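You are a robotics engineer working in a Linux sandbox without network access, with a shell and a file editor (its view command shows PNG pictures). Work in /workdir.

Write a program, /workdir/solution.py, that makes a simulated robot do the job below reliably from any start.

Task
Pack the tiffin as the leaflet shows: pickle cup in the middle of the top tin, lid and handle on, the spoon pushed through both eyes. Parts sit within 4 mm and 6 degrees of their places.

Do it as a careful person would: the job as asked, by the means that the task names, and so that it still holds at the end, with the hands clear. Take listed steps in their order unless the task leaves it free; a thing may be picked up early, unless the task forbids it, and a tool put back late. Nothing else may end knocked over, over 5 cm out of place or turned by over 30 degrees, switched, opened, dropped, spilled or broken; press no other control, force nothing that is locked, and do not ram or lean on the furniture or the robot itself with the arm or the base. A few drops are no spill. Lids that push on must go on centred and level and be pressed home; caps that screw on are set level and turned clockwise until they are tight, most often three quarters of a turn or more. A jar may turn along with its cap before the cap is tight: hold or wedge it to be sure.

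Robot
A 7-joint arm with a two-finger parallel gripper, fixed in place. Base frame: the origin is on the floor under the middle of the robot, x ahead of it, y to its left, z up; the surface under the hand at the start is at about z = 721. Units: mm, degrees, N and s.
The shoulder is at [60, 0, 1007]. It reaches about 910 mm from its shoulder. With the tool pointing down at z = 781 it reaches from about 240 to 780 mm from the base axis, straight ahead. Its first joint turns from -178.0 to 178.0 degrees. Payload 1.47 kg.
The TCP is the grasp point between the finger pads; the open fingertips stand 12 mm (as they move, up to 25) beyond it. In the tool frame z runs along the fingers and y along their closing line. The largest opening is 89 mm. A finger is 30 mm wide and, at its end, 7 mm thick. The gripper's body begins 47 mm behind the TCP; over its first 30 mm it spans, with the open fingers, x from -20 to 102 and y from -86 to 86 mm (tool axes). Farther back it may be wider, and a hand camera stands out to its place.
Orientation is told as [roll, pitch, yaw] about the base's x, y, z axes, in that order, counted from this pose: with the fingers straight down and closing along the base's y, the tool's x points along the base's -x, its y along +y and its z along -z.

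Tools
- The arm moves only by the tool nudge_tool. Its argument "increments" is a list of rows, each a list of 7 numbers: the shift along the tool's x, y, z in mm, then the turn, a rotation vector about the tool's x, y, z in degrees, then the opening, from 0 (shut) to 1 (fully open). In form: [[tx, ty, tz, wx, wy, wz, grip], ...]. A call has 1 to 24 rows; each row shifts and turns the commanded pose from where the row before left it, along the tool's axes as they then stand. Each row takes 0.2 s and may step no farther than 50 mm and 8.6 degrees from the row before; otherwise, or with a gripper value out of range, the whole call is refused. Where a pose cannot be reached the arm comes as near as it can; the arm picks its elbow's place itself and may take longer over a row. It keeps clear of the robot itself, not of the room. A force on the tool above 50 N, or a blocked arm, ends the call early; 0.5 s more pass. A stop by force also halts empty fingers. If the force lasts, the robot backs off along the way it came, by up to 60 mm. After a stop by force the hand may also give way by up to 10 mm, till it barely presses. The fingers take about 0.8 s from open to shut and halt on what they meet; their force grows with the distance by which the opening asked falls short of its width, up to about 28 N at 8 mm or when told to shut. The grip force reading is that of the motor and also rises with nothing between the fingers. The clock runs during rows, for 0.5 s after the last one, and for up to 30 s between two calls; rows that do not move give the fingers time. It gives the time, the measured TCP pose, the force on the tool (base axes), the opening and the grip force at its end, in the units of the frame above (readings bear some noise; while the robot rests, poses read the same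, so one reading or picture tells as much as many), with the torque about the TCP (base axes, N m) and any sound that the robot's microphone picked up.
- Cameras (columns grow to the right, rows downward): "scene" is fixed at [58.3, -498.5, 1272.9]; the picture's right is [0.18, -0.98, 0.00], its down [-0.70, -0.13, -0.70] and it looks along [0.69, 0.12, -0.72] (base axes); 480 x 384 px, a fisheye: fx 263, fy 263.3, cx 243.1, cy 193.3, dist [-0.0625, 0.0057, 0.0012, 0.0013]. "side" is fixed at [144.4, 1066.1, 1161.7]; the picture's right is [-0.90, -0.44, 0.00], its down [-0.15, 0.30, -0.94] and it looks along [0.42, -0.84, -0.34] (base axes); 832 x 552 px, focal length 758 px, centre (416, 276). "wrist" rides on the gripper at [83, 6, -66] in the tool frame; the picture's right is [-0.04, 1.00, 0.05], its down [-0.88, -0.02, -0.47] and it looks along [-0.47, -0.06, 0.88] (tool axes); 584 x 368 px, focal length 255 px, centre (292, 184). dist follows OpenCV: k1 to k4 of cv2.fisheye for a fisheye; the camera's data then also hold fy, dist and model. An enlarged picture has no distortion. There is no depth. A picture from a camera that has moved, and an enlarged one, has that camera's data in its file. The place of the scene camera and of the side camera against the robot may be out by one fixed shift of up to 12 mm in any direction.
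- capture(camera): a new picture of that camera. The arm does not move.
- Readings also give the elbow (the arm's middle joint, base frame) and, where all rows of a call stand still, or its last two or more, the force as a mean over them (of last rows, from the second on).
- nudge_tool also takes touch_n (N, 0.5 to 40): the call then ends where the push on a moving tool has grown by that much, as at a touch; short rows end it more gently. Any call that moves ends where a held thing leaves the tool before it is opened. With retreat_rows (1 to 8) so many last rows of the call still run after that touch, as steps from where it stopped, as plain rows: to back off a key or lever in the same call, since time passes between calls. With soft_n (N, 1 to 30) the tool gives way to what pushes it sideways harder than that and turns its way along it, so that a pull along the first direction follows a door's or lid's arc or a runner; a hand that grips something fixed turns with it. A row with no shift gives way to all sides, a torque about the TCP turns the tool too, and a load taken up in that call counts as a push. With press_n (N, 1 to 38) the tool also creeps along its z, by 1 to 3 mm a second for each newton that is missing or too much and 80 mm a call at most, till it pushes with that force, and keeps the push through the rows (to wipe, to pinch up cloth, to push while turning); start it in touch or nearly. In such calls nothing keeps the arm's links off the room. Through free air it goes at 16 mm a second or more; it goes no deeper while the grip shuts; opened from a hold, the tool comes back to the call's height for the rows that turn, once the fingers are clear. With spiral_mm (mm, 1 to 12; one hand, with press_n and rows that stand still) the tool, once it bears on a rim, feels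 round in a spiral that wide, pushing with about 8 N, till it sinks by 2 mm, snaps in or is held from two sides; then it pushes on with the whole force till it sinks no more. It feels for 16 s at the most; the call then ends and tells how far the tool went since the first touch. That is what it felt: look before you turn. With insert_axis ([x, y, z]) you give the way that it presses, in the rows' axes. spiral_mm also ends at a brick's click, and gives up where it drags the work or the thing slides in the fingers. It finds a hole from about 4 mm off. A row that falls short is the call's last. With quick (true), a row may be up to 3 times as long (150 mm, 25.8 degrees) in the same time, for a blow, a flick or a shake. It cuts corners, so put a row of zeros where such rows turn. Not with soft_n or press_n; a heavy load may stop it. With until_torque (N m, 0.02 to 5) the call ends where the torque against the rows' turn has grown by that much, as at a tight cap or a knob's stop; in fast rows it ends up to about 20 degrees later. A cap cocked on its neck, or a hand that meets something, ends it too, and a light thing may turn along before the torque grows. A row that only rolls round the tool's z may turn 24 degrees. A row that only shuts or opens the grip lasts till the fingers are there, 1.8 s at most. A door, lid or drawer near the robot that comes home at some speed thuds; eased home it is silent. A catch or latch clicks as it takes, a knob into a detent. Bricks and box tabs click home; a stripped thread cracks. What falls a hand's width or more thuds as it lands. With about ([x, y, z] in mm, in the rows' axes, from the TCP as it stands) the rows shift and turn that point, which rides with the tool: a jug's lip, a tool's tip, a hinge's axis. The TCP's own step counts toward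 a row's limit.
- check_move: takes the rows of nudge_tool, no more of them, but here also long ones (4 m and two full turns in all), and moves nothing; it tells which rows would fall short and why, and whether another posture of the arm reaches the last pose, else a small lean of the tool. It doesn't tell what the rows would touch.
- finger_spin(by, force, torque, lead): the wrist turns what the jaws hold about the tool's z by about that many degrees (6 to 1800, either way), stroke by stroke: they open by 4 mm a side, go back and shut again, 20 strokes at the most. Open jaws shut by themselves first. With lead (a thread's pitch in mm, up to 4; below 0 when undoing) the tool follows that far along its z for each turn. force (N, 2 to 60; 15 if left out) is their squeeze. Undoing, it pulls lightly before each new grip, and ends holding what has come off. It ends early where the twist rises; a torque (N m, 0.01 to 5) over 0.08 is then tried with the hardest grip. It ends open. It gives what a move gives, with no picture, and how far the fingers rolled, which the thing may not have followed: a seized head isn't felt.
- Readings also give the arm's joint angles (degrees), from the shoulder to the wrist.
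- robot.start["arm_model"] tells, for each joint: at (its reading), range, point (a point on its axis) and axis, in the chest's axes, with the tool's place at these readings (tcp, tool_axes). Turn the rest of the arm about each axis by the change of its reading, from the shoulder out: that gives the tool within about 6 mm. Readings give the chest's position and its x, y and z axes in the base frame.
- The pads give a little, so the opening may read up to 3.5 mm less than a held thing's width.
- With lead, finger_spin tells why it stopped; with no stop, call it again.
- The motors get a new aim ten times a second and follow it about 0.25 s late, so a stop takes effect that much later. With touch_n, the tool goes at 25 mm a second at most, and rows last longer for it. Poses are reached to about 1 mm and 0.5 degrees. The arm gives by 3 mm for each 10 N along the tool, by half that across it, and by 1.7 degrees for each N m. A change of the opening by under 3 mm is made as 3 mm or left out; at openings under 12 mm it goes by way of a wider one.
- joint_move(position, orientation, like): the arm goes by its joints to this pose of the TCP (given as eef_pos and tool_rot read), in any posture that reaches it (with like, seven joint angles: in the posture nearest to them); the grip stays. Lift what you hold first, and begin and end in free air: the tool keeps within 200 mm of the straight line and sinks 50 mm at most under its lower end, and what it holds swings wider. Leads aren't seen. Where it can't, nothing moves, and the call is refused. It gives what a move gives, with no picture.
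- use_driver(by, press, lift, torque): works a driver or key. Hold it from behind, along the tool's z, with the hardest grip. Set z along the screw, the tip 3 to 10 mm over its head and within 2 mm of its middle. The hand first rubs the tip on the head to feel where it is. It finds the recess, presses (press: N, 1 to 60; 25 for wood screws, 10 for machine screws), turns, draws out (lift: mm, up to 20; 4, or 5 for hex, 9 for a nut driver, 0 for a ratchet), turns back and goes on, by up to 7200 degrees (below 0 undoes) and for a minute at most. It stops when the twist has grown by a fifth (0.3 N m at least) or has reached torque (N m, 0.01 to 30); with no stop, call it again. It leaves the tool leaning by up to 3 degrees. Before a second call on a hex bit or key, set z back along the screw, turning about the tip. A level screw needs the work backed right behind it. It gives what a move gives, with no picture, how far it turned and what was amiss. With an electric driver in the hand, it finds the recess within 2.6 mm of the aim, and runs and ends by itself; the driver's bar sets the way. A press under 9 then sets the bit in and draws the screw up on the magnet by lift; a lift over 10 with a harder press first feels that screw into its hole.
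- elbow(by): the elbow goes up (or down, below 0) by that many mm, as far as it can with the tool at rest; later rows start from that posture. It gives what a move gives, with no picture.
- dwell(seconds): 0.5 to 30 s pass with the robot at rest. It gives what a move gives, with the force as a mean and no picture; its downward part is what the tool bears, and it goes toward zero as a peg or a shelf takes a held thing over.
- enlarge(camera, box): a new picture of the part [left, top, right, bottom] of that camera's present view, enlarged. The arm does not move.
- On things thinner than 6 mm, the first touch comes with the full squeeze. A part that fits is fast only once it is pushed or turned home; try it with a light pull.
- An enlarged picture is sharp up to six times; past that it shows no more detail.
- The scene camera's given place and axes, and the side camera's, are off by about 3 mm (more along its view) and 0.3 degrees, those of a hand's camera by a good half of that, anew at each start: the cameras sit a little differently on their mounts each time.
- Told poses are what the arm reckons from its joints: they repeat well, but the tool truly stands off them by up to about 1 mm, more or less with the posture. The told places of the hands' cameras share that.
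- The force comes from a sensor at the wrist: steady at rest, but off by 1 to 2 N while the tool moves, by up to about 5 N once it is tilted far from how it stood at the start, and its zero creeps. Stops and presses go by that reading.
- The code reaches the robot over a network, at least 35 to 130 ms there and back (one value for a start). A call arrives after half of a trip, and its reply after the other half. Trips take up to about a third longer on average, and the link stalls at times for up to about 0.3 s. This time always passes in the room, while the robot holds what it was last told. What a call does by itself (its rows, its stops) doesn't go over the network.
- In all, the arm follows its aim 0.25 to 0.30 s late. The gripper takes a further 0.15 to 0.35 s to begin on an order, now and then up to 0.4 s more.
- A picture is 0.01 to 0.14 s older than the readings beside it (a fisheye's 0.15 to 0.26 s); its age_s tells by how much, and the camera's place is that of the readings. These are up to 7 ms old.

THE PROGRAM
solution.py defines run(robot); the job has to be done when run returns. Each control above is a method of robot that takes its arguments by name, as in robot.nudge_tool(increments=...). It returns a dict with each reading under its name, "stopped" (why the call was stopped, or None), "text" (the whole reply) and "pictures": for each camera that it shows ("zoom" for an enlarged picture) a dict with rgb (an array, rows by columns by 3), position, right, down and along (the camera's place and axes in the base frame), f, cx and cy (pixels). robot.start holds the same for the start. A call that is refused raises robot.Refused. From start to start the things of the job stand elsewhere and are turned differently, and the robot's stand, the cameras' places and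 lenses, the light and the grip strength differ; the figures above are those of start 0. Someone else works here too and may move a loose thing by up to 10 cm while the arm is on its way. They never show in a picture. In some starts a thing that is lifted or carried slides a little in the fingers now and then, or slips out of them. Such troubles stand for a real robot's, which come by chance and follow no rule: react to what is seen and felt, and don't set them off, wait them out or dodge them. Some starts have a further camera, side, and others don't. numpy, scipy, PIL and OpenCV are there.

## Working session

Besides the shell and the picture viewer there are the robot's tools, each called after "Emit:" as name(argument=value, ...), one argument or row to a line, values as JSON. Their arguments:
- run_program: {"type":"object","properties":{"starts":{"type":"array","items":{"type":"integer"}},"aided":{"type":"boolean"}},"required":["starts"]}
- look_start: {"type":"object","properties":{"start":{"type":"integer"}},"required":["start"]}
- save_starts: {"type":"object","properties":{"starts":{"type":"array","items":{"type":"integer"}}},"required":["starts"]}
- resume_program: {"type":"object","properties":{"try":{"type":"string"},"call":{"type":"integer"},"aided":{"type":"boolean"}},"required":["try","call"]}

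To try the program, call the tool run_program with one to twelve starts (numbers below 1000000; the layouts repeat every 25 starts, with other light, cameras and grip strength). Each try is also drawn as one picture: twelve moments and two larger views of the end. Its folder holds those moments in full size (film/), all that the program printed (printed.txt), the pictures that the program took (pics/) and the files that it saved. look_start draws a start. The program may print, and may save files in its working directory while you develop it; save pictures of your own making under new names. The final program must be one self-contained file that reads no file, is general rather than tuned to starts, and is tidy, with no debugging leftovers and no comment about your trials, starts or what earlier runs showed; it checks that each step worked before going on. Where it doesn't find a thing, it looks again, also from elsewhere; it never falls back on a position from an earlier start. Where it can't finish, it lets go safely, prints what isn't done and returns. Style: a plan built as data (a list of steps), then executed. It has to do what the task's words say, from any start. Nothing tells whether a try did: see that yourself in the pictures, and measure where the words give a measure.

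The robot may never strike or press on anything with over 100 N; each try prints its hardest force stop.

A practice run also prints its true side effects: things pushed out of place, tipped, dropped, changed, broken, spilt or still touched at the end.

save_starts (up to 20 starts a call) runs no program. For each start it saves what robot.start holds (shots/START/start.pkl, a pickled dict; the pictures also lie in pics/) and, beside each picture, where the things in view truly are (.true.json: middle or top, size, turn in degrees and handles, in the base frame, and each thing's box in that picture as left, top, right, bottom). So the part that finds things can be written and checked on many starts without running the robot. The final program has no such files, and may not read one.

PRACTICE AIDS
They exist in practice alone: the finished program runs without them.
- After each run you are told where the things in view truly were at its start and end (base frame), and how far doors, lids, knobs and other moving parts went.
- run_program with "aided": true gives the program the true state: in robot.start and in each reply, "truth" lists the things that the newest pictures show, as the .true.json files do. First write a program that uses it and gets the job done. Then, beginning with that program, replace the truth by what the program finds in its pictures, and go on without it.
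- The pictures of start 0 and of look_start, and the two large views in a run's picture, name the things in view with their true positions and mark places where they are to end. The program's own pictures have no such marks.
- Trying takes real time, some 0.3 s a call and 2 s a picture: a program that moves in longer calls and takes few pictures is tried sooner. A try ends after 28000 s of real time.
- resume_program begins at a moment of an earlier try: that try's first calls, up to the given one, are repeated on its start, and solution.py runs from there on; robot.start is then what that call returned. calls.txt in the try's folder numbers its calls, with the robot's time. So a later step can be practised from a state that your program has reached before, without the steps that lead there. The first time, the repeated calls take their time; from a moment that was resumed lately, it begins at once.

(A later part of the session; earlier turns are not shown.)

```bash
cd /workdir && for s in 5 6 7 8; do echo == $s; grep -v -E "stride|glance|search|seating|top is" runs/021_start$s/log.txt | grep -B2 -A4 "left the tool" | grep -v STEP | cut -c1-130 | sed 's/  */ /g'; done; ./lg 021_start4 green | head -5;  ./lg 021_start9 green | head -14
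```

```text
== 5
[474 622s] take: short by 0.04
[475 624s] take: opening 25.7 27.9
[476 625s] TROUBLE stopped in row 6: the held thing left the tool; the commanded pose is now the measured one
[477 627s] LOST lid 0.0 [401.11 155.85 739.97]
[479 632s] travel lift 0.0
[484 634s] travel lift 0.0
== 6
[192 231s] take: opening 5.2 27.4
[194 232s] hold2 red tin 0.93 [ 1.17 -0.03 2.02 0. -0. 0. ] err [ 1.4 -0.1 1.4] -0.0 tilt 0 f11.jpg
[195 234s] TROUBLE stopped in row 6: the held thing left the tool; the commanded pose is now the measured one
[196 236s] LOST red tin 0.0 [315.27 620.15 819.37]
[198 240s] travel lift 0.0
[203 241s] travel lift 0.0
== 7
[331 416s] take: short by -0.23
[332 418s] take: opening 5.3 27.0
[333 419s] TROUBLE stopped in row 6: the held thing left the tool; the commanded pose is now the measured one
[334 421s] LOST red tin 0.0 [388.49 570.47 738.55]
[336 426s] travel lift 0.0
[341 428s] travel lift 0.0
== 8
[285 368s] hold2 blue tin 0.98 [-0.72 0.27 1.19 -0. -0. -0. ] err [-0.8 -0.5 0.2] 0.0 tilt 0 f19.jpg
[286 371s] SOUND heard: thud
[286 371s] TROUBLE stopped in row 12: the held thing left the tool; the commanded pose is now the measured one
[287 373s] LOST blue tin 0.0 [575.25 466.61 901.85]
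[288 375s] travel lift 0.0
[293 377s] travel lift 0.0
--
[608 802s] travel lift 0.0
[609 804s] SOUND heard: thud
[609 804s] TROUBLE stopped in row 9: the held thing left the tool; the commanded pose is now the measured one
[610 806s] LOST handle 0.0 [585.11 224.09 923.53]
[611 808s] travel lift 0.0
[616 811s] travel lift 0.0
[85 53s] STEP green tin into the frame
[86 85s] pick green tin cost 4.99 (0, 47.5, 45) [ 64.42 670.01 781.18 -65.58 -0. 0. ] 594.39
[87 90s] TROUBLE out of reach
[87 90s] STEP green tin into the frame
[88 91s] pick green tin cost 4.99 (0, 47.5, 45) [ 64.42 670.01 781.18 -65.58 -0. 0. ] 594.39
[85 61s] STEP green tin into the frame
[86 93s] pick green tin cost 3.85 (0, 47.5, 45) [ 27.02 690.73 783.62 -12.98 -0. 0. ] 615.18
[94 103s] track green tin 1.0 [-0.75 -0.36 0. 0. 0. 0. ] err [ 0.1 0. -1.1] -0.0 tilt 0 f01.jpg
[98 114s] track green tin 0.9 [-0.08 -0.11 0. 0. 0. 0. ] err [ 0.1 -0.1 -1.1] -0.0 tilt 0 f02.jpg
[108 129s] take: short by -0.12
[109 131s] take: opening 4.8 26.3
[111 133s] hold2 green tin 0.96 [ 0.25 -0.05 0.37 0. 0. 0. ] err [-0.1 -0.3 -0.6] -0.0 tilt 0 f03.jpg
[122 146s] track frame 0.79 [ 0.09 -0.06 0.65 0. 0. -0.06] err [ 0.3 -0.1 -0.3] -0.0 tilt 0 f04.jpg
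[124 148s] hold2 green tin 0.12 [ 4.79 -5.63 -6.15 0. -0. -0. ] err [ 5.8 -7.4 7.1] -0.0 tilt 4 f05.jpg
[124 148s] TROUBLE the green tin is not to be seen in the hand
[124 148s] STEP green tin into the frame
[136 158s] track frame 0.8 [-0.07 0.01 0.04 0. 0. -0.05] err [ 0.2 -0.2 -0.3] -0.1 tilt 0 f06.jpg
[138 160s] hold2 green tin 0.13 [ 4.37 -4.02 -5.24 0. -0. -0. ] err [ 5.7 -5.5 8.7] -0.0 tilt 5 f07.jpg
[138 160s] TROUBLE the green tin is not to be seen in the hand
```

```bash
cd /workdir && ./lg 021_start7 green red "track|take|STEP" | head -24; ./lg 021_start7 blue hand "track|take|STEP|posts|top " | head -8;  grep hold2 runs/021_start9/log.txt | cut -c1-140| sed 's/  */ /g' | tail -8
```

```text
[86 89s] pick green tin cost 19.65 (0, 47.5, 45) [ 50.8 728.65 776.78 120.8 18.9 -11.26] 610.93
[110 124s] hold2 green tin 0.66 [ 2.26 -2.41 1.32 -0. -0. 0. ] err [ 1.1 1.2 -0.3] -0.0 tilt 1 f03.jpg
[123 140s] hold2 green tin 0.65 [-0.78 -2.04 0.35 -0. 0. -0. ] err [-0.1 0.5 0.7] 0.0 tilt 0 f05.jpg
[142 172s] hold2 green tin 0.73 [-2.58 -4.33 1.54 -0. 0. -0. ] err [5.2 1.8 2.4] 0.0 tilt 0 f06.jpg
[143 172s] top frame 0.28 [ 3.11 -0.5 0. ] err [ 2.2 -0.1 -0.2] 0.2 tilt 0 f07.jpg
[157 192s] advance [1.42 0.62 3.74] [0.23 0.27 4.14]
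[159 193s] hold2 green tin 0.78 [-0.72 -2.48 1.72 0. -0. 0. ] err [7.3 2.6 3. ] 0.0 tilt 1 f08.jpg
[165 202s] advance [1.14 0.12 4.11] [0.3 0.15 6.25]
[167 203s] hold2 green tin 0.76 [-0.58 -0.59 0.38 -0. -0. 0. ] err [8.4 2.9 4. ] 0.0 tilt 1 f09.jpg
[173 212s] advance [0.97 0.14 3.63] [ 0.13 -0.15 6.63]
[175 213s] hold2 green tin 0.74 [-0.89 -1.46 0.44 -0. -0. -0. ] err [10.1 3. 4.8] 0.0 tilt 1 f10.jpg
[181 221s] advance [ 0.6 -0.18 3.51] [0.13 0.31 7.07]
[183 223s] hold2 green tin 0.74 [-0.06 -0.62 0.17 -0. -0. 0. ] err [10.2 2.9 4.1] 0.0 tilt 2 f11.jpg
[189 231s] advance [ 1.2 -0.32 3.88] [0.43 0.57 7.34]
[191 232s] hold2 green tin 0.72 [-0.62 -0.81 0.25 0. 0. -0. ] err [11.9 3.5 4.8] -0.0 tilt 2 f12.jpg
[197 241s] advance [ 0.97 -0.32 3.24] [-0.22 0.04 7.79]
[199 242s] hold2 green tin 0.72 [-0.17 0.02 0.01 -0. 0. 0. ] err [11.7 3.6 4.3] 0.0 tilt 2 f13.jpg
[205 251s] advance [ 0.79 -0.36 3.35] [0.42 0.41 8. ]
[207 252s] hold2 green tin 0.72 [-0.75 -1.33 0.73 0. 0. -0. ] err [13.4 3.3 5.8] -0.0 tilt 2 f14.jpg
[213 260s] advance [ 1.04 -0.49 3.36] [-0.08 0.36 8.83]
[215 262s] hold2 green tin 0.72 [-0.25 -0.98 0.08 0. 0. -0. ] err [14.6 3.8 6.1] -0.0 tilt 2 f15.jpg
[221 270s] advance [ 0.69 -0.07 3.06] [ 0.45 -0.01 8.91]
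[223 271s] hold2 green tin 0.68 [-0.05 0.58 -0.67 0. 0. 0. ] err [13.5 3.8 5.5] -0.0 tilt 2 f16.jpg
[230 281s] advance [ 0.68 -0.68 4.54] [0.71 0.03 8.14]
[453 568s] pick blue tin cost 2.88 (0, 47.5, 45) [ 36.78 577.81 774.83 -3.22 -0. 0. ] 502.03
[477 602s] hold2 blue tin 0.85 [-0.78 0.82 0.93 0. 0. -0. ] err [-0.6 0.5 -0.3] -0.0 tilt 0 f41.jpg
[490 616s] hold2 blue tin 0.12 [ 1.5 0.59 -0.16 0. 0. -0. ] err [ 0.7 2.4 14.7] 0.0 tilt 5 f43.jpg
[490 616s] TROUBLE the blue tin is not to be seen in the hand
[504 628s] hold2 blue tin 0.2 [-0.05 1.2 -0.17 -0. -0. 0. ] err [-0. 1.3 15.2] 0.0 tilt 5 f45.jpg
[504 628s] TROUBLE the blue tin is not to be seen in the hand
[518 640s] hold2 blue tin 0.15 [ 2.11 0.54 0.78 0. 0. -0. ] err [ 1.3 2.1 16. ] -0.0 tilt 5 f47.jpg
[518 640s] TROUBLE the blue tin is not to be seen in the hand
[152 172s] hold2 green tin 0.13 [ 4.43 -3.66 -5.11 0. -0. -0. ] err [ 5.9 -5.2 8.5] -0.0 tilt 5 f09.jpg
[166 185s] hold2 green tin 0.16 [ 3.65 -2.13 -3.7 0. -0. -0. ] err [ 4.9 -3.4 10.4] -0.0 tilt 5 f11.jpg
[180 197s] hold2 green tin 0.15 [-1.15 -1.91 -5.2 -0. -0. 0. ] err [ 3.1 -4.2 13.2] -0.0 tilt 9 f13.jpg
[184 203s] hold2 green tin 0.17 [ 0.51 5.69 2.78 -0. -0. -0. ] err [ 3.2 2.8 20.5] -0.0 tilt 9 f14.jpg
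[187 206s] hold2 green tin 0.14 [-0.05 5.38 2.3 -0. -0. -0. ] err [ 2.6 2.4 20.2] -0.0 tilt 9 f15.jpg
[190 209s] hold2 green tin 0.15 [-2.09 5.16 3.2 -0. -0. -0. ] err [ 0.6 2.2 21.1] -0.0 tilt 9 f16.jpg
[193 212s] hold2 green tin 0.14 [ 1.27 3.86 0.63 -0. -0. -0. ] err [ 3.9 0.9 19.6] -0.0 tilt 9 f17.jpg
[196 216s] hold2 green tin 0.13 [ 0.04 5.03 2.02 -0. -0. -0. ] err [ 2.7 2.1 20.9] -0.0 tilt 9 f18.jpg
```

```bash
cd /workdir && wc -l src/*.py dev/*.py && cat build.sh lg sm && cat src/a_geo.py src/b_arm.py src/c_shapes.py
```

```text
   84 src/a_geo.py
  167 src/b_arm.py
  167 src/c_shapes.py
  361 src/d_vision.py
  134 src/e_world.py
  474 src/f_skills.py
  135 src/g_spoon.py
   51 src/h_plan.py
   36 dev/base.py
   16 dev/dbg.py
   17 dev/e1.py
   15 dev/e2.py
    4 dev/ed.py
   19 dev/lib.py
   49 dev/log.py
   11 dev/t1.py
    8 dev/t2.py
   22 dev/t3.py
   13 dev/t4.py
   18 dev/t5.py
   13 dev/t6.py
   12 dev/t7.py
   19 dev/t8.py
   40 dev/util.py
 1885 total
cat /workdir/src/*.py /workdir/dev/log.py > /workdir/solution.py; python3 -m pyflakes /workdir/solution.py 2>/dev/null | head; python3 -c "import ast;ast.parse(open('/workdir/solution.py').read())"
#!/bin/sh
# usage: lg rundir from to
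sed -n "/STEP $2/,/STEP ${3:-zzz}/p" /workdir/runs/$1*/log.txt | grep -v -E "stride|glance|search|travel lift 0|seating|top is|advance None${4:+|$4}" | cut -c1-150 | sed 's/  */ /g'
#!/bin/sh
for d in /workdir/runs/$1*; do echo "== $(basename $d)"; grep -E "TROUB|SLID|SOUND|put aside [^s]|LOST|SOUGHT|CRASH|Error|pick.*cost ([2-9][0-9]|[0-9]{3})\.${2:+|$2}" $d/log.txt | cut -c1-140 | sed 's/  */ /g' | head -${3:-14}; echo "contacts: $(grep -c 'advance \[' $d/log.txt)"; done
"""Pack the tiffin: three tins, pickle cup, lid, handle and locking spoon.

Lengths are mm, angles degrees, forces N. Poses are 4 x 4 matrices in the base frame.
"""
from dataclasses import dataclass, replace
from functools import lru_cache
from itertools import product

import cv2
import numpy as np
from scipy import ndimage
from scipy.spatial.transform import Rotation

# ---------------------------------------------------------------- geometry

UP = np.array([0.0, 0.0, 1.0])


def shift(x=0.0, y=0.0, z=0.0):
    pose = np.eye(4)
    pose[:3, 3] = x, y, z
    return pose


def turn(x=0.0, y=0.0, z=0.0):
    """The pose that turns by a rotation vector."""
    pose = np.eye(4)
    pose[:3, :3] = cv2.Rodrigues(np.radians([x, y, z]))[0]
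    return pose


def inverse(pose):
    return np.linalg.inv(pose)


def carry(pose, points):
    """Points given in a pose's own axes, in the axes of its parent."""
    return np.asarray(points, float) @ pose[:3, :3].T + pose[:3, 3]


def nudged(pose, delta):
    """A pose shifted and turned along its own axes by six numbers."""
    return pose @ shift(*delta[:3]) @ turn(*delta[3:])


def difference(a, b):
    """The six numbers that nudge pose a to pose b."""
    step = inverse(a) @ b
    return np.r_[step[:3, 3], Rotation.from_matrix(step[:3, :3]).as_rotvec(degrees=True)]


def length(vector):
    return float(np.linalg.norm(vector))


def unit(vectors):
    return vectors / (np.linalg.norm(vectors, axis=-1, keepdims=True) + 1e-9)


def heading(vector):
    return float(np.degrees(np.arctan2(vector[1], vector[0])))


def toward(angle):
    return np.array([np.cos(np.radians(angle)), np.sin(np.radians(angle)), 0.0])


def wrap(angle, period=360.0):
    return (angle + period / 2) % period - period / 2


def tilt_of(pose):
    return float(np.degrees(np.arccos(min(1.0, abs(pose[2, 2])))))


def upright(pose):
    """The level pose with the same place and heading."""
    return shift(*pose[:3, 3]) @ turn(z=heading(pose[:3, 0]))


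class Trouble(Exception):
    """A step did not work as it should."""


# ---------------------------------------------------------------- arm

SHOULDER = np.array([60.0, 0.0, 1007.0])
UPPER_ARM, FOREARM = 297.7, 351.2
WRIST_BACK, WRIST_ASIDE = 247.0, 76.0   # the wrist joint, behind the TCP and off the tool's axis
FULL_STRETCH = 644.0                    # from the shoulder to the wrist joint
FULL_OPENING = 88.8
DOWN = turn(y=180)                      # the tool's axes with the fingers straight down


def wrist_of(pose):
    """The wrist joint, and the direction from it to the tool's axis, with the elbow up."""
    axis = pose[:3, 2]
    behind = pose[:3, 3] - WRIST_BACK * axis
    away = behind - SHOULDER
    outward = unit(away - (away @ axis) * axis)
    return behind - WRIST_ASIDE * outward, outward


def spin_of(pose):
    """The last joint's angle: 0 with the camera on the side away from the robot."""
    outward = wrist_of(pose)[1]
    return -heading(outward @ pose[:3, :3])


def stretch_of(pose):
    return length(wrist_of(pose)[0] - SHOULDER)


def strain(pose):
    """How awkward a pose is for the arm."""
    stretch, spin = stretch_of(pose), abs(spin_of(pose))
    if not 200 < stretch < FULL_STRETCH or spin > 163:
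        return np.inf
    return 0.3 * max(0, stretch - 620, 280 - stretch) + 0.01 * spin + 0.1 * max(0, spin - 130) + 0.3 * tilt_of(pose)


def within_reach(pose):
    """The pose, drawn toward the robot as far as is needed to reach it."""
    for _ in range(100):
        if stretch_of(pose) > FULL_STRETCH:
            pose = shift(*-3 * toward(heading(pose[:3, 3] - SHOULDER))) @ pose
    return pose


def forearm_points(pose):
    """Points on the underside and the flanks of the wrist and the forearm."""
    wrist = wrist_of(pose)[0]
    stretch, back = length(SHOULDER - wrist), unit(SHOULDER - wrist)
    bend = np.arccos(np.clip((stretch ** 2 + FOREARM ** 2 - UPPER_ARM ** 2) / (2 * stretch * FOREARM), -1, 1))
    aside = unit(np.cross(back, UP))
    along = np.cos(bend) * back + np.sin(bend) * np.cross(aside, back)
    spine = np.vstack([np.linspace(carry(pose, -WRIST_BACK * UP), wrist, 8), np.linspace(wrist, wrist + 250 * along, 25)])
    return np.vstack([spine + 52 * (np.sin(angle) * aside - np.cos(angle) * UP) for angle in np.linspace(-1.6, 1.6, 15)])


def to_polar(pose):
    """Bearing, radius, height, spin and lean: moves that are straight in these suit the joints."""
    offset = pose[:3, 3] - SHOULDER
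    bearing = heading(offset)
    local = turn(z=-bearing) @ pose
    axis = np.cross(-UP, local[:3, 2])
    lean = unit(axis) * np.degrees(np.arcsin(min(1.0, length(axis))))
    spin = -heading((turn(*-lean) @ local)[:3, 0])
    return np.array([bearing, length(offset[:2]), pose[2, 3], spin, lean[0], lean[1]])


def from_polar(polar):
    bearing, radius, height, spin, lean_x, lean_y = polar
    return (shift(*SHOULDER[:2]) @ turn(z=bearing) @ shift(radius, 0, height)
            @ turn(lean_x, lean_y) @ turn(z=180 - spin) @ DOWN)


class Arm:
    """Moves to absolute poses, on top of the robot's relative rows."""

    def __init__(self, robot):
        self.robot = robot
        self.note(robot.start)
        self.aim = self.pose
        self.grip = min(1.0, self.opening / FULL_OPENING)

    def note(self, reply):
        self.reply = reply
        self.pose = shift(*reply["eef_pos"])
        self.pose[:3, :3] = Rotation.from_euler("xyz", reply["tool_rot"], degrees=True).as_matrix() @ DOWN[:3, :3]
        self.opening = reply["opening"]

    def follow(self, poses, **options):
        """Go through poses, a row each. False if a touch that was asked for ended the move."""
        for first in range(0, len(poses), 24):
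            chain = [self.aim] + poses[first:first + 24]
            rows = [[*difference(a, b).round(4).tolist(), self.grip] for a, b in zip(chain, chain[1:])]
            self.note(self.robot.nudge_tool(increments=rows, **options))
            self.aim = chain[-1]
            stop = self.reply["stopped"] or ("out of reach" if "out of reach" in self.reply["text"] else None)
            if stop:
                self.aim = self.pose
                if "as was asked" in stop:
                    return False
                raise Trouble(stop)
        return True

    def line(self, goal, step=20.0, **options):
        """Move straight, by step mm a row."""
        delta = difference(self.aim, goal)
        rows = int(max(length(delta[:3]) / step, length(delta[3:]) / 6)) + 1
        return self.follow([nudged(self.aim, delta * (k + 1) / rows) for k in range(rows)] + [goal], **options)

    def way(self, start, goal):
        """Poses that lead round the robot, easing in and out, without passing the last joint's end."""
        start, end = to_polar(start), to_polar(goal)
        joint = self.reply["joint angles"][6]
        start[3] = joint + wrap(start[3] - joint)
        for rows in range(2, 200):
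            shares = np.interp(np.arange(rows + 1) / rows, [0, 0.15, 0.85, 1], [0, 0.09, 0.91, 1])
            poses = [from_polar(start + (end - start) * share) for share in shares]
            steps = [difference(a, b) for a, b in zip(poses, poses[1:])]
            if all(length(step[:3]) < 35 and length(step[3:]) < 8 for step in steps):
                break
        return poses[1:] + [goal]

    def swing(self, goal):
        self.follow(self.way(self.aim, goal))

    def rest(self, pose=None):
        """Stand still, after a small step to pose if one is given; gives the force on the tool."""
        self.follow([self.aim if pose is None else pose] * 4)
        return np.array(self.reply.get("mean force", self.reply["contact_force"]))

    def feel(self, goal, limit, careful=8.0, stride=1.2):
        """Go straight from free air to goal, unless a push of limit N is met: gives that push, else None.

        The force is only exact at rest, so the last careful mm, and what follows any hint of a
        touch, are taken in strides with a rest after each. A stride also makes up for the arm's drift.
        """
        back = difference(goal, self.aim)
        whole = left = length(back[:3])
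        zero, push, strides = self.rest(), np.zeros(3), 0
        while left > 0:
            if length(push) < 0.4:
                self.aim = shift(*0.25 * (self.pose - self.aim)[:3, 3]) @ self.aim
            if strides <= 0 and left > careful + stride:
                if not self.line(nudged(goal, back * careful / whole), step=4, touch_n=max(limit, 2.0)):
                    strides = 3 + limit / stride
                left = round(length(difference(goal, self.aim)[:3]), 3)
                continue
            strides, left = strides - 1, max(0.0, left - stride)
            push = self.rest(nudged(goal, back * left / whole)) - zero
            log('      stride', left, (self.pose - self.aim)[:3, 3], push)
            if length(push) > limit:
                return push
        return None

    def jaws(self, opening):
        self.grip = float(np.clip(opening / FULL_OPENING, 0, 1))
        self.rest()

    def unwind(self, goal):
        """Go by the joints into the plain elbow-up posture."""
        angles = Rotation.from_matrix((goal @ DOWN)[:3, :3]).as_euler("xyz", degrees=True)
        like = [to_polar(goal)[0], 0, 0, 90, 0, 90, spin_of(goal)]
        self.note(self.robot.joint_move(position=goal[:3, 3].tolist(), orientation=angles.tolist(),
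                                        like=[float(a) for a in like]))
        self.aim = goal if length(difference(self.pose, goal)) < 3 else self.pose


# ---------------------------------------------------------------- shapes
# A solid is a convex body, as rows of planes (normal, offset). Edges are rows of (point, tangent,
# sign); with sign 1 the side to the tangent's left, seen from above, is bright steel, and with
# sign 0 either side may be the brighter one.


def box(xs, ys, zs):
    low, high = np.array([sorted(xs), sorted(ys), sorted(zs)]).T
    return np.c_[np.vstack([np.eye(3), -np.eye(3)]), np.r_[high, -low]]


def drum(radius, bottom, top):
    sides = [[*toward(angle), radius] for angle in range(0, 360, 18)]
    return np.array(sides + [[0, 0, 1, top], [0, 0, -1, -bottom]])


def path(corners, sign=0, gap=2.0):
    edges = []
    for a, b in zip(np.array(corners[:-1], float), np.array(corners[1:], float)):
        count = max(1, round(length(b - a) / gap))
        edges += [[*(a + (b - a) * (k + 0.5) / count), *unit(b - a), sign] for k in range(count)]
    return np.array(edges)


def outline(corners, z, sign=0, gap=2.0):
    return path([(x, y, z) for x, y in corners + corners[:1]], sign, gap)


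def oblong(xs, ys, z, sign=0, gap=2.0):
    (x0, x1), (y0, y1) = sorted(xs), sorted(ys)
    return outline([(x0, y0), (x1, y0), (x1, y1), (x0, y1)], z, sign, gap)


def oval(x, along, across, z, sign, angles):
    c, s = np.cos(np.radians(angles)), np.sin(np.radians(angles))
    tangents = unit(np.c_[-along * s, across * c, 0 * c])
    return np.c_[x + along * c, across * s, z + 0 * c, tangents, sign + 0 * c]


def ring(radius, z, sign):
    return oval(0, radius, radius, z, sign, np.arange(0, 360, 4 if radius > 30 else 8))


@dataclass(eq=False)
class Shape:
    edges: np.ndarray
    solids: list
    levels: tuple           # heights over the table at which its flat outline is looked for
    flat: np.ndarray        # the edges of that outline
    period: float = 0.0     # the turn after which it looks the same; 0 if it is round
    proof: float = 0.55     # the share of its edges that must be matched to take it as seen

    @property
    def top(self):
        return max(solid[solid[:, 2].argmax(), 3] for solid in self.solids)


TIN_RADIUS, TIN_WALL, TIN_HEIGHT = 50.0, 3.0, 48.0
POST_X, POST_TOP, EYE_Z = 53.5, 176.0, 164.5     # the frame's two posts stand on its x axis
POST_FACE = POST_X + 1.5
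BAR_Z = 50.0                                     # the handle's bar, over its plate
HEAD, BLADE, BLADE_THICKNESS = 57.5, 126.5, 2.5  # the spoon: bowl and shoulder, then the blade


def tin_shape():
    rim = np.vstack([ring(TIN_RADIUS, 47, 1), ring(TIN_RADIUS - TIN_WALL, 47, -1)])
    return Shape(rim, [drum(TIN_RADIUS - 0.8, 0, 46.5)], (47,), rim)


def cup_shape():
    rim = np.vstack([ring(20, 25.3, 1), ring(17.7, 25.3, -1)])
    return Shape(rim, [drum(19.7, 0, 25)], (25.3,), rim)


def lid_shape():
    edge = ring(50, 8, 1)
    return Shape(np.vstack([edge, ring(13, 26.5, -1)]), [drum(49, 0, 7.5), drum(12.5, 6, 26)], (8,), edge)


def frame_shape():
    foot = ring(51, 8, 1)
    edges, solids = [foot], [drum(50, 0, 7.5)]
    for side in (-1, 1):
        faces = side * (POST_X - 1.5), side * (POST_X + 1.5)
        for x in faces:
            edges += [path([(x, y, 10), (x, y, 150)], gap=5) for y in (-9, 9)]
            edges.append(path([(x, -9, 150), (x, -9, 170), (x, -4, POST_TOP), (x, 4, POST_TOP),
                               (x, 9, 170), (x, 9, 150)], gap=1.2))
            edges.append(path([(x, -5.3, 161), (x, -5.3, 168), (x, 5.3, 168), (x, 5.3, 161),
                               (x, -5.3, 161)], gap=1.5))
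        edges += [path([(x, y, POST_TOP) for x in faces], gap=1) for y in (-4, 4)]
        taper = [[0, y * 0.768, 0.64, 115.7] for y in (-1, 1)]
        solids += [box(faces, (-9, 9), (0, 161)), np.vstack([box(faces, (-9, 9), (168, POST_TOP)), taper]),
                   box(faces, (-9, -5.3), (160, 169)), box(faces, (5.3, 9), (160, 169))]
    return Shape(np.vstack(edges), solids, (8,), foot, 180, 0.45)


def handle_shape():
    slots = [oblong((side * 50.5, side * 56.5), (-10.3, 10.3), 4, -1, 1.3) for side in (-1, 1)]
    plate = np.vstack([oblong((-62.5, 62.5), (-15, 15), 4, 1)] + slots)
    bar = drum(8, -45, 45)[:, [2, 1, 0, 3]]
    bar[:, 3] += BAR_Z * bar[:, 2]
    return Shape(plate, [box((-62.5, 62.5), (-15, 15), (0, 3.9)), bar], (4,), plate, 180, 0.66)


def spoon_shape():
    """Origin: on the top face, where the blade leaves the shoulder; x runs to the tip."""
    half = [(-22, 7.2), (0, 7.2), (0, 3.4), (BLADE - 7, 3.4), (BLADE, 1.4)]
    stem = path([(x, -y, 0) for x, y in half] + [(x, y, 0) for x, y in half[::-1]], 1)
    edges = np.vstack([stem, oval(-39.5, 18, 12.5, 0, 1, np.arange(30, 331, 6))])
    solids = [box((0, BLADE), (-3.4, 3.4), (-2.4, -0.1)), box((-HEAD, 0), (-12.5, 12.5), (-5, -0.1))]
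    return Shape(edges, solids, (7, 20), edges, 360, 0.76)


TINS = ("green tin", "red tin", "blue tin")
SHAPES = {**dict.fromkeys(TINS, tin_shape()), "lid": lid_shape(), "frame": frame_shape(), "cup": cup_shape(),
          "handle": handle_shape(), "spoon": spoon_shape()}
POSTS = SHAPES["frame"].edges[len(SHAPES["frame"].flat):]
SPOON_HEAD = replace(SHAPES["spoon"], edges=SHAPES["spoon"].edges[SHAPES["spoon"].edges[:, 0] < 1], proof=0.45)


def fingertip(opening):
    """How far the fingertips stand beyond the TCP: the fingers swing on links as they open."""
    return float(np.interp(opening, [0, 15, 30, 45, 60, 75, 89], [24.5, 25.2, 24.9, 23.5, 21.1, 17.3, 12.1]))


def finger_boxes(opening):
    tip, pad, boxes = fingertip(opening), opening / 2, []
    for side in (-1, 1):
        boxes += [((-15, 15), (side * pad, side * (pad + 7)), (tip - 45, tip)),
                  ((-11, 11), (side * pad, side * (pad + 14)), (tip - 45, tip - 6)),
                  ((-16, 16), (side * pad / 2, side * (pad + 24)), (-47, tip - 42)),
                  ((-8, 8), (side * pad, side * (pad * 0.7 + 56)), (-75, tip - 56))]
    return boxes


BODY_BOXES = [((-30, 34), (-62, 62), (-90, -46)), ((-38, 38), (-60, 60), (-250, -90)),
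              ((-56, -30), (-20, 20), (-128, -86)),     # the box on the back
              ((30, 90), (-16, 16), (-138, -88)),       # the camera's bracket
              ((68, 124), (-28, 28), (-112, -64))]      # the camera


@lru_cache(None)
def hand_points(opening):
    """Points that fill the hand, in the tool's axes."""
    return np.array([point for xs, ys, zs in finger_boxes(opening) + BODY_BOXES
                     for point in product(np.linspace(*xs, int(np.ptp(xs) / 8) + 2),
                                          np.linspace(*ys, int(np.ptp(ys) / 8) + 2), np.linspace(*zs, 3))])


def placed(solids, pose):
    normals = [solid[:, :3] @ pose[:3, :3].T for solid in solids]
    return [np.c_[n, solid[:, 3] + n @ pose[:3, 3]] for n, solid in zip(normals, solids)]


def hidden(points, eye, solids):
    """Which points have a solid between them and the eye."""
    covered = np.zeros(len(points), bool)
    for solid in solids:
        room = solid[:, 3] - 0.05 - points @ solid[:, :3].T
        rate = (eye - points) @ solid[:, :3].T + 1e-9
        enter = np.where(rate < 0, room / rate, 0).max(1)
        leave = np.where(rate > 0, room / rate, 1).min(1)
        covered |= enter < leave
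    return covered
```

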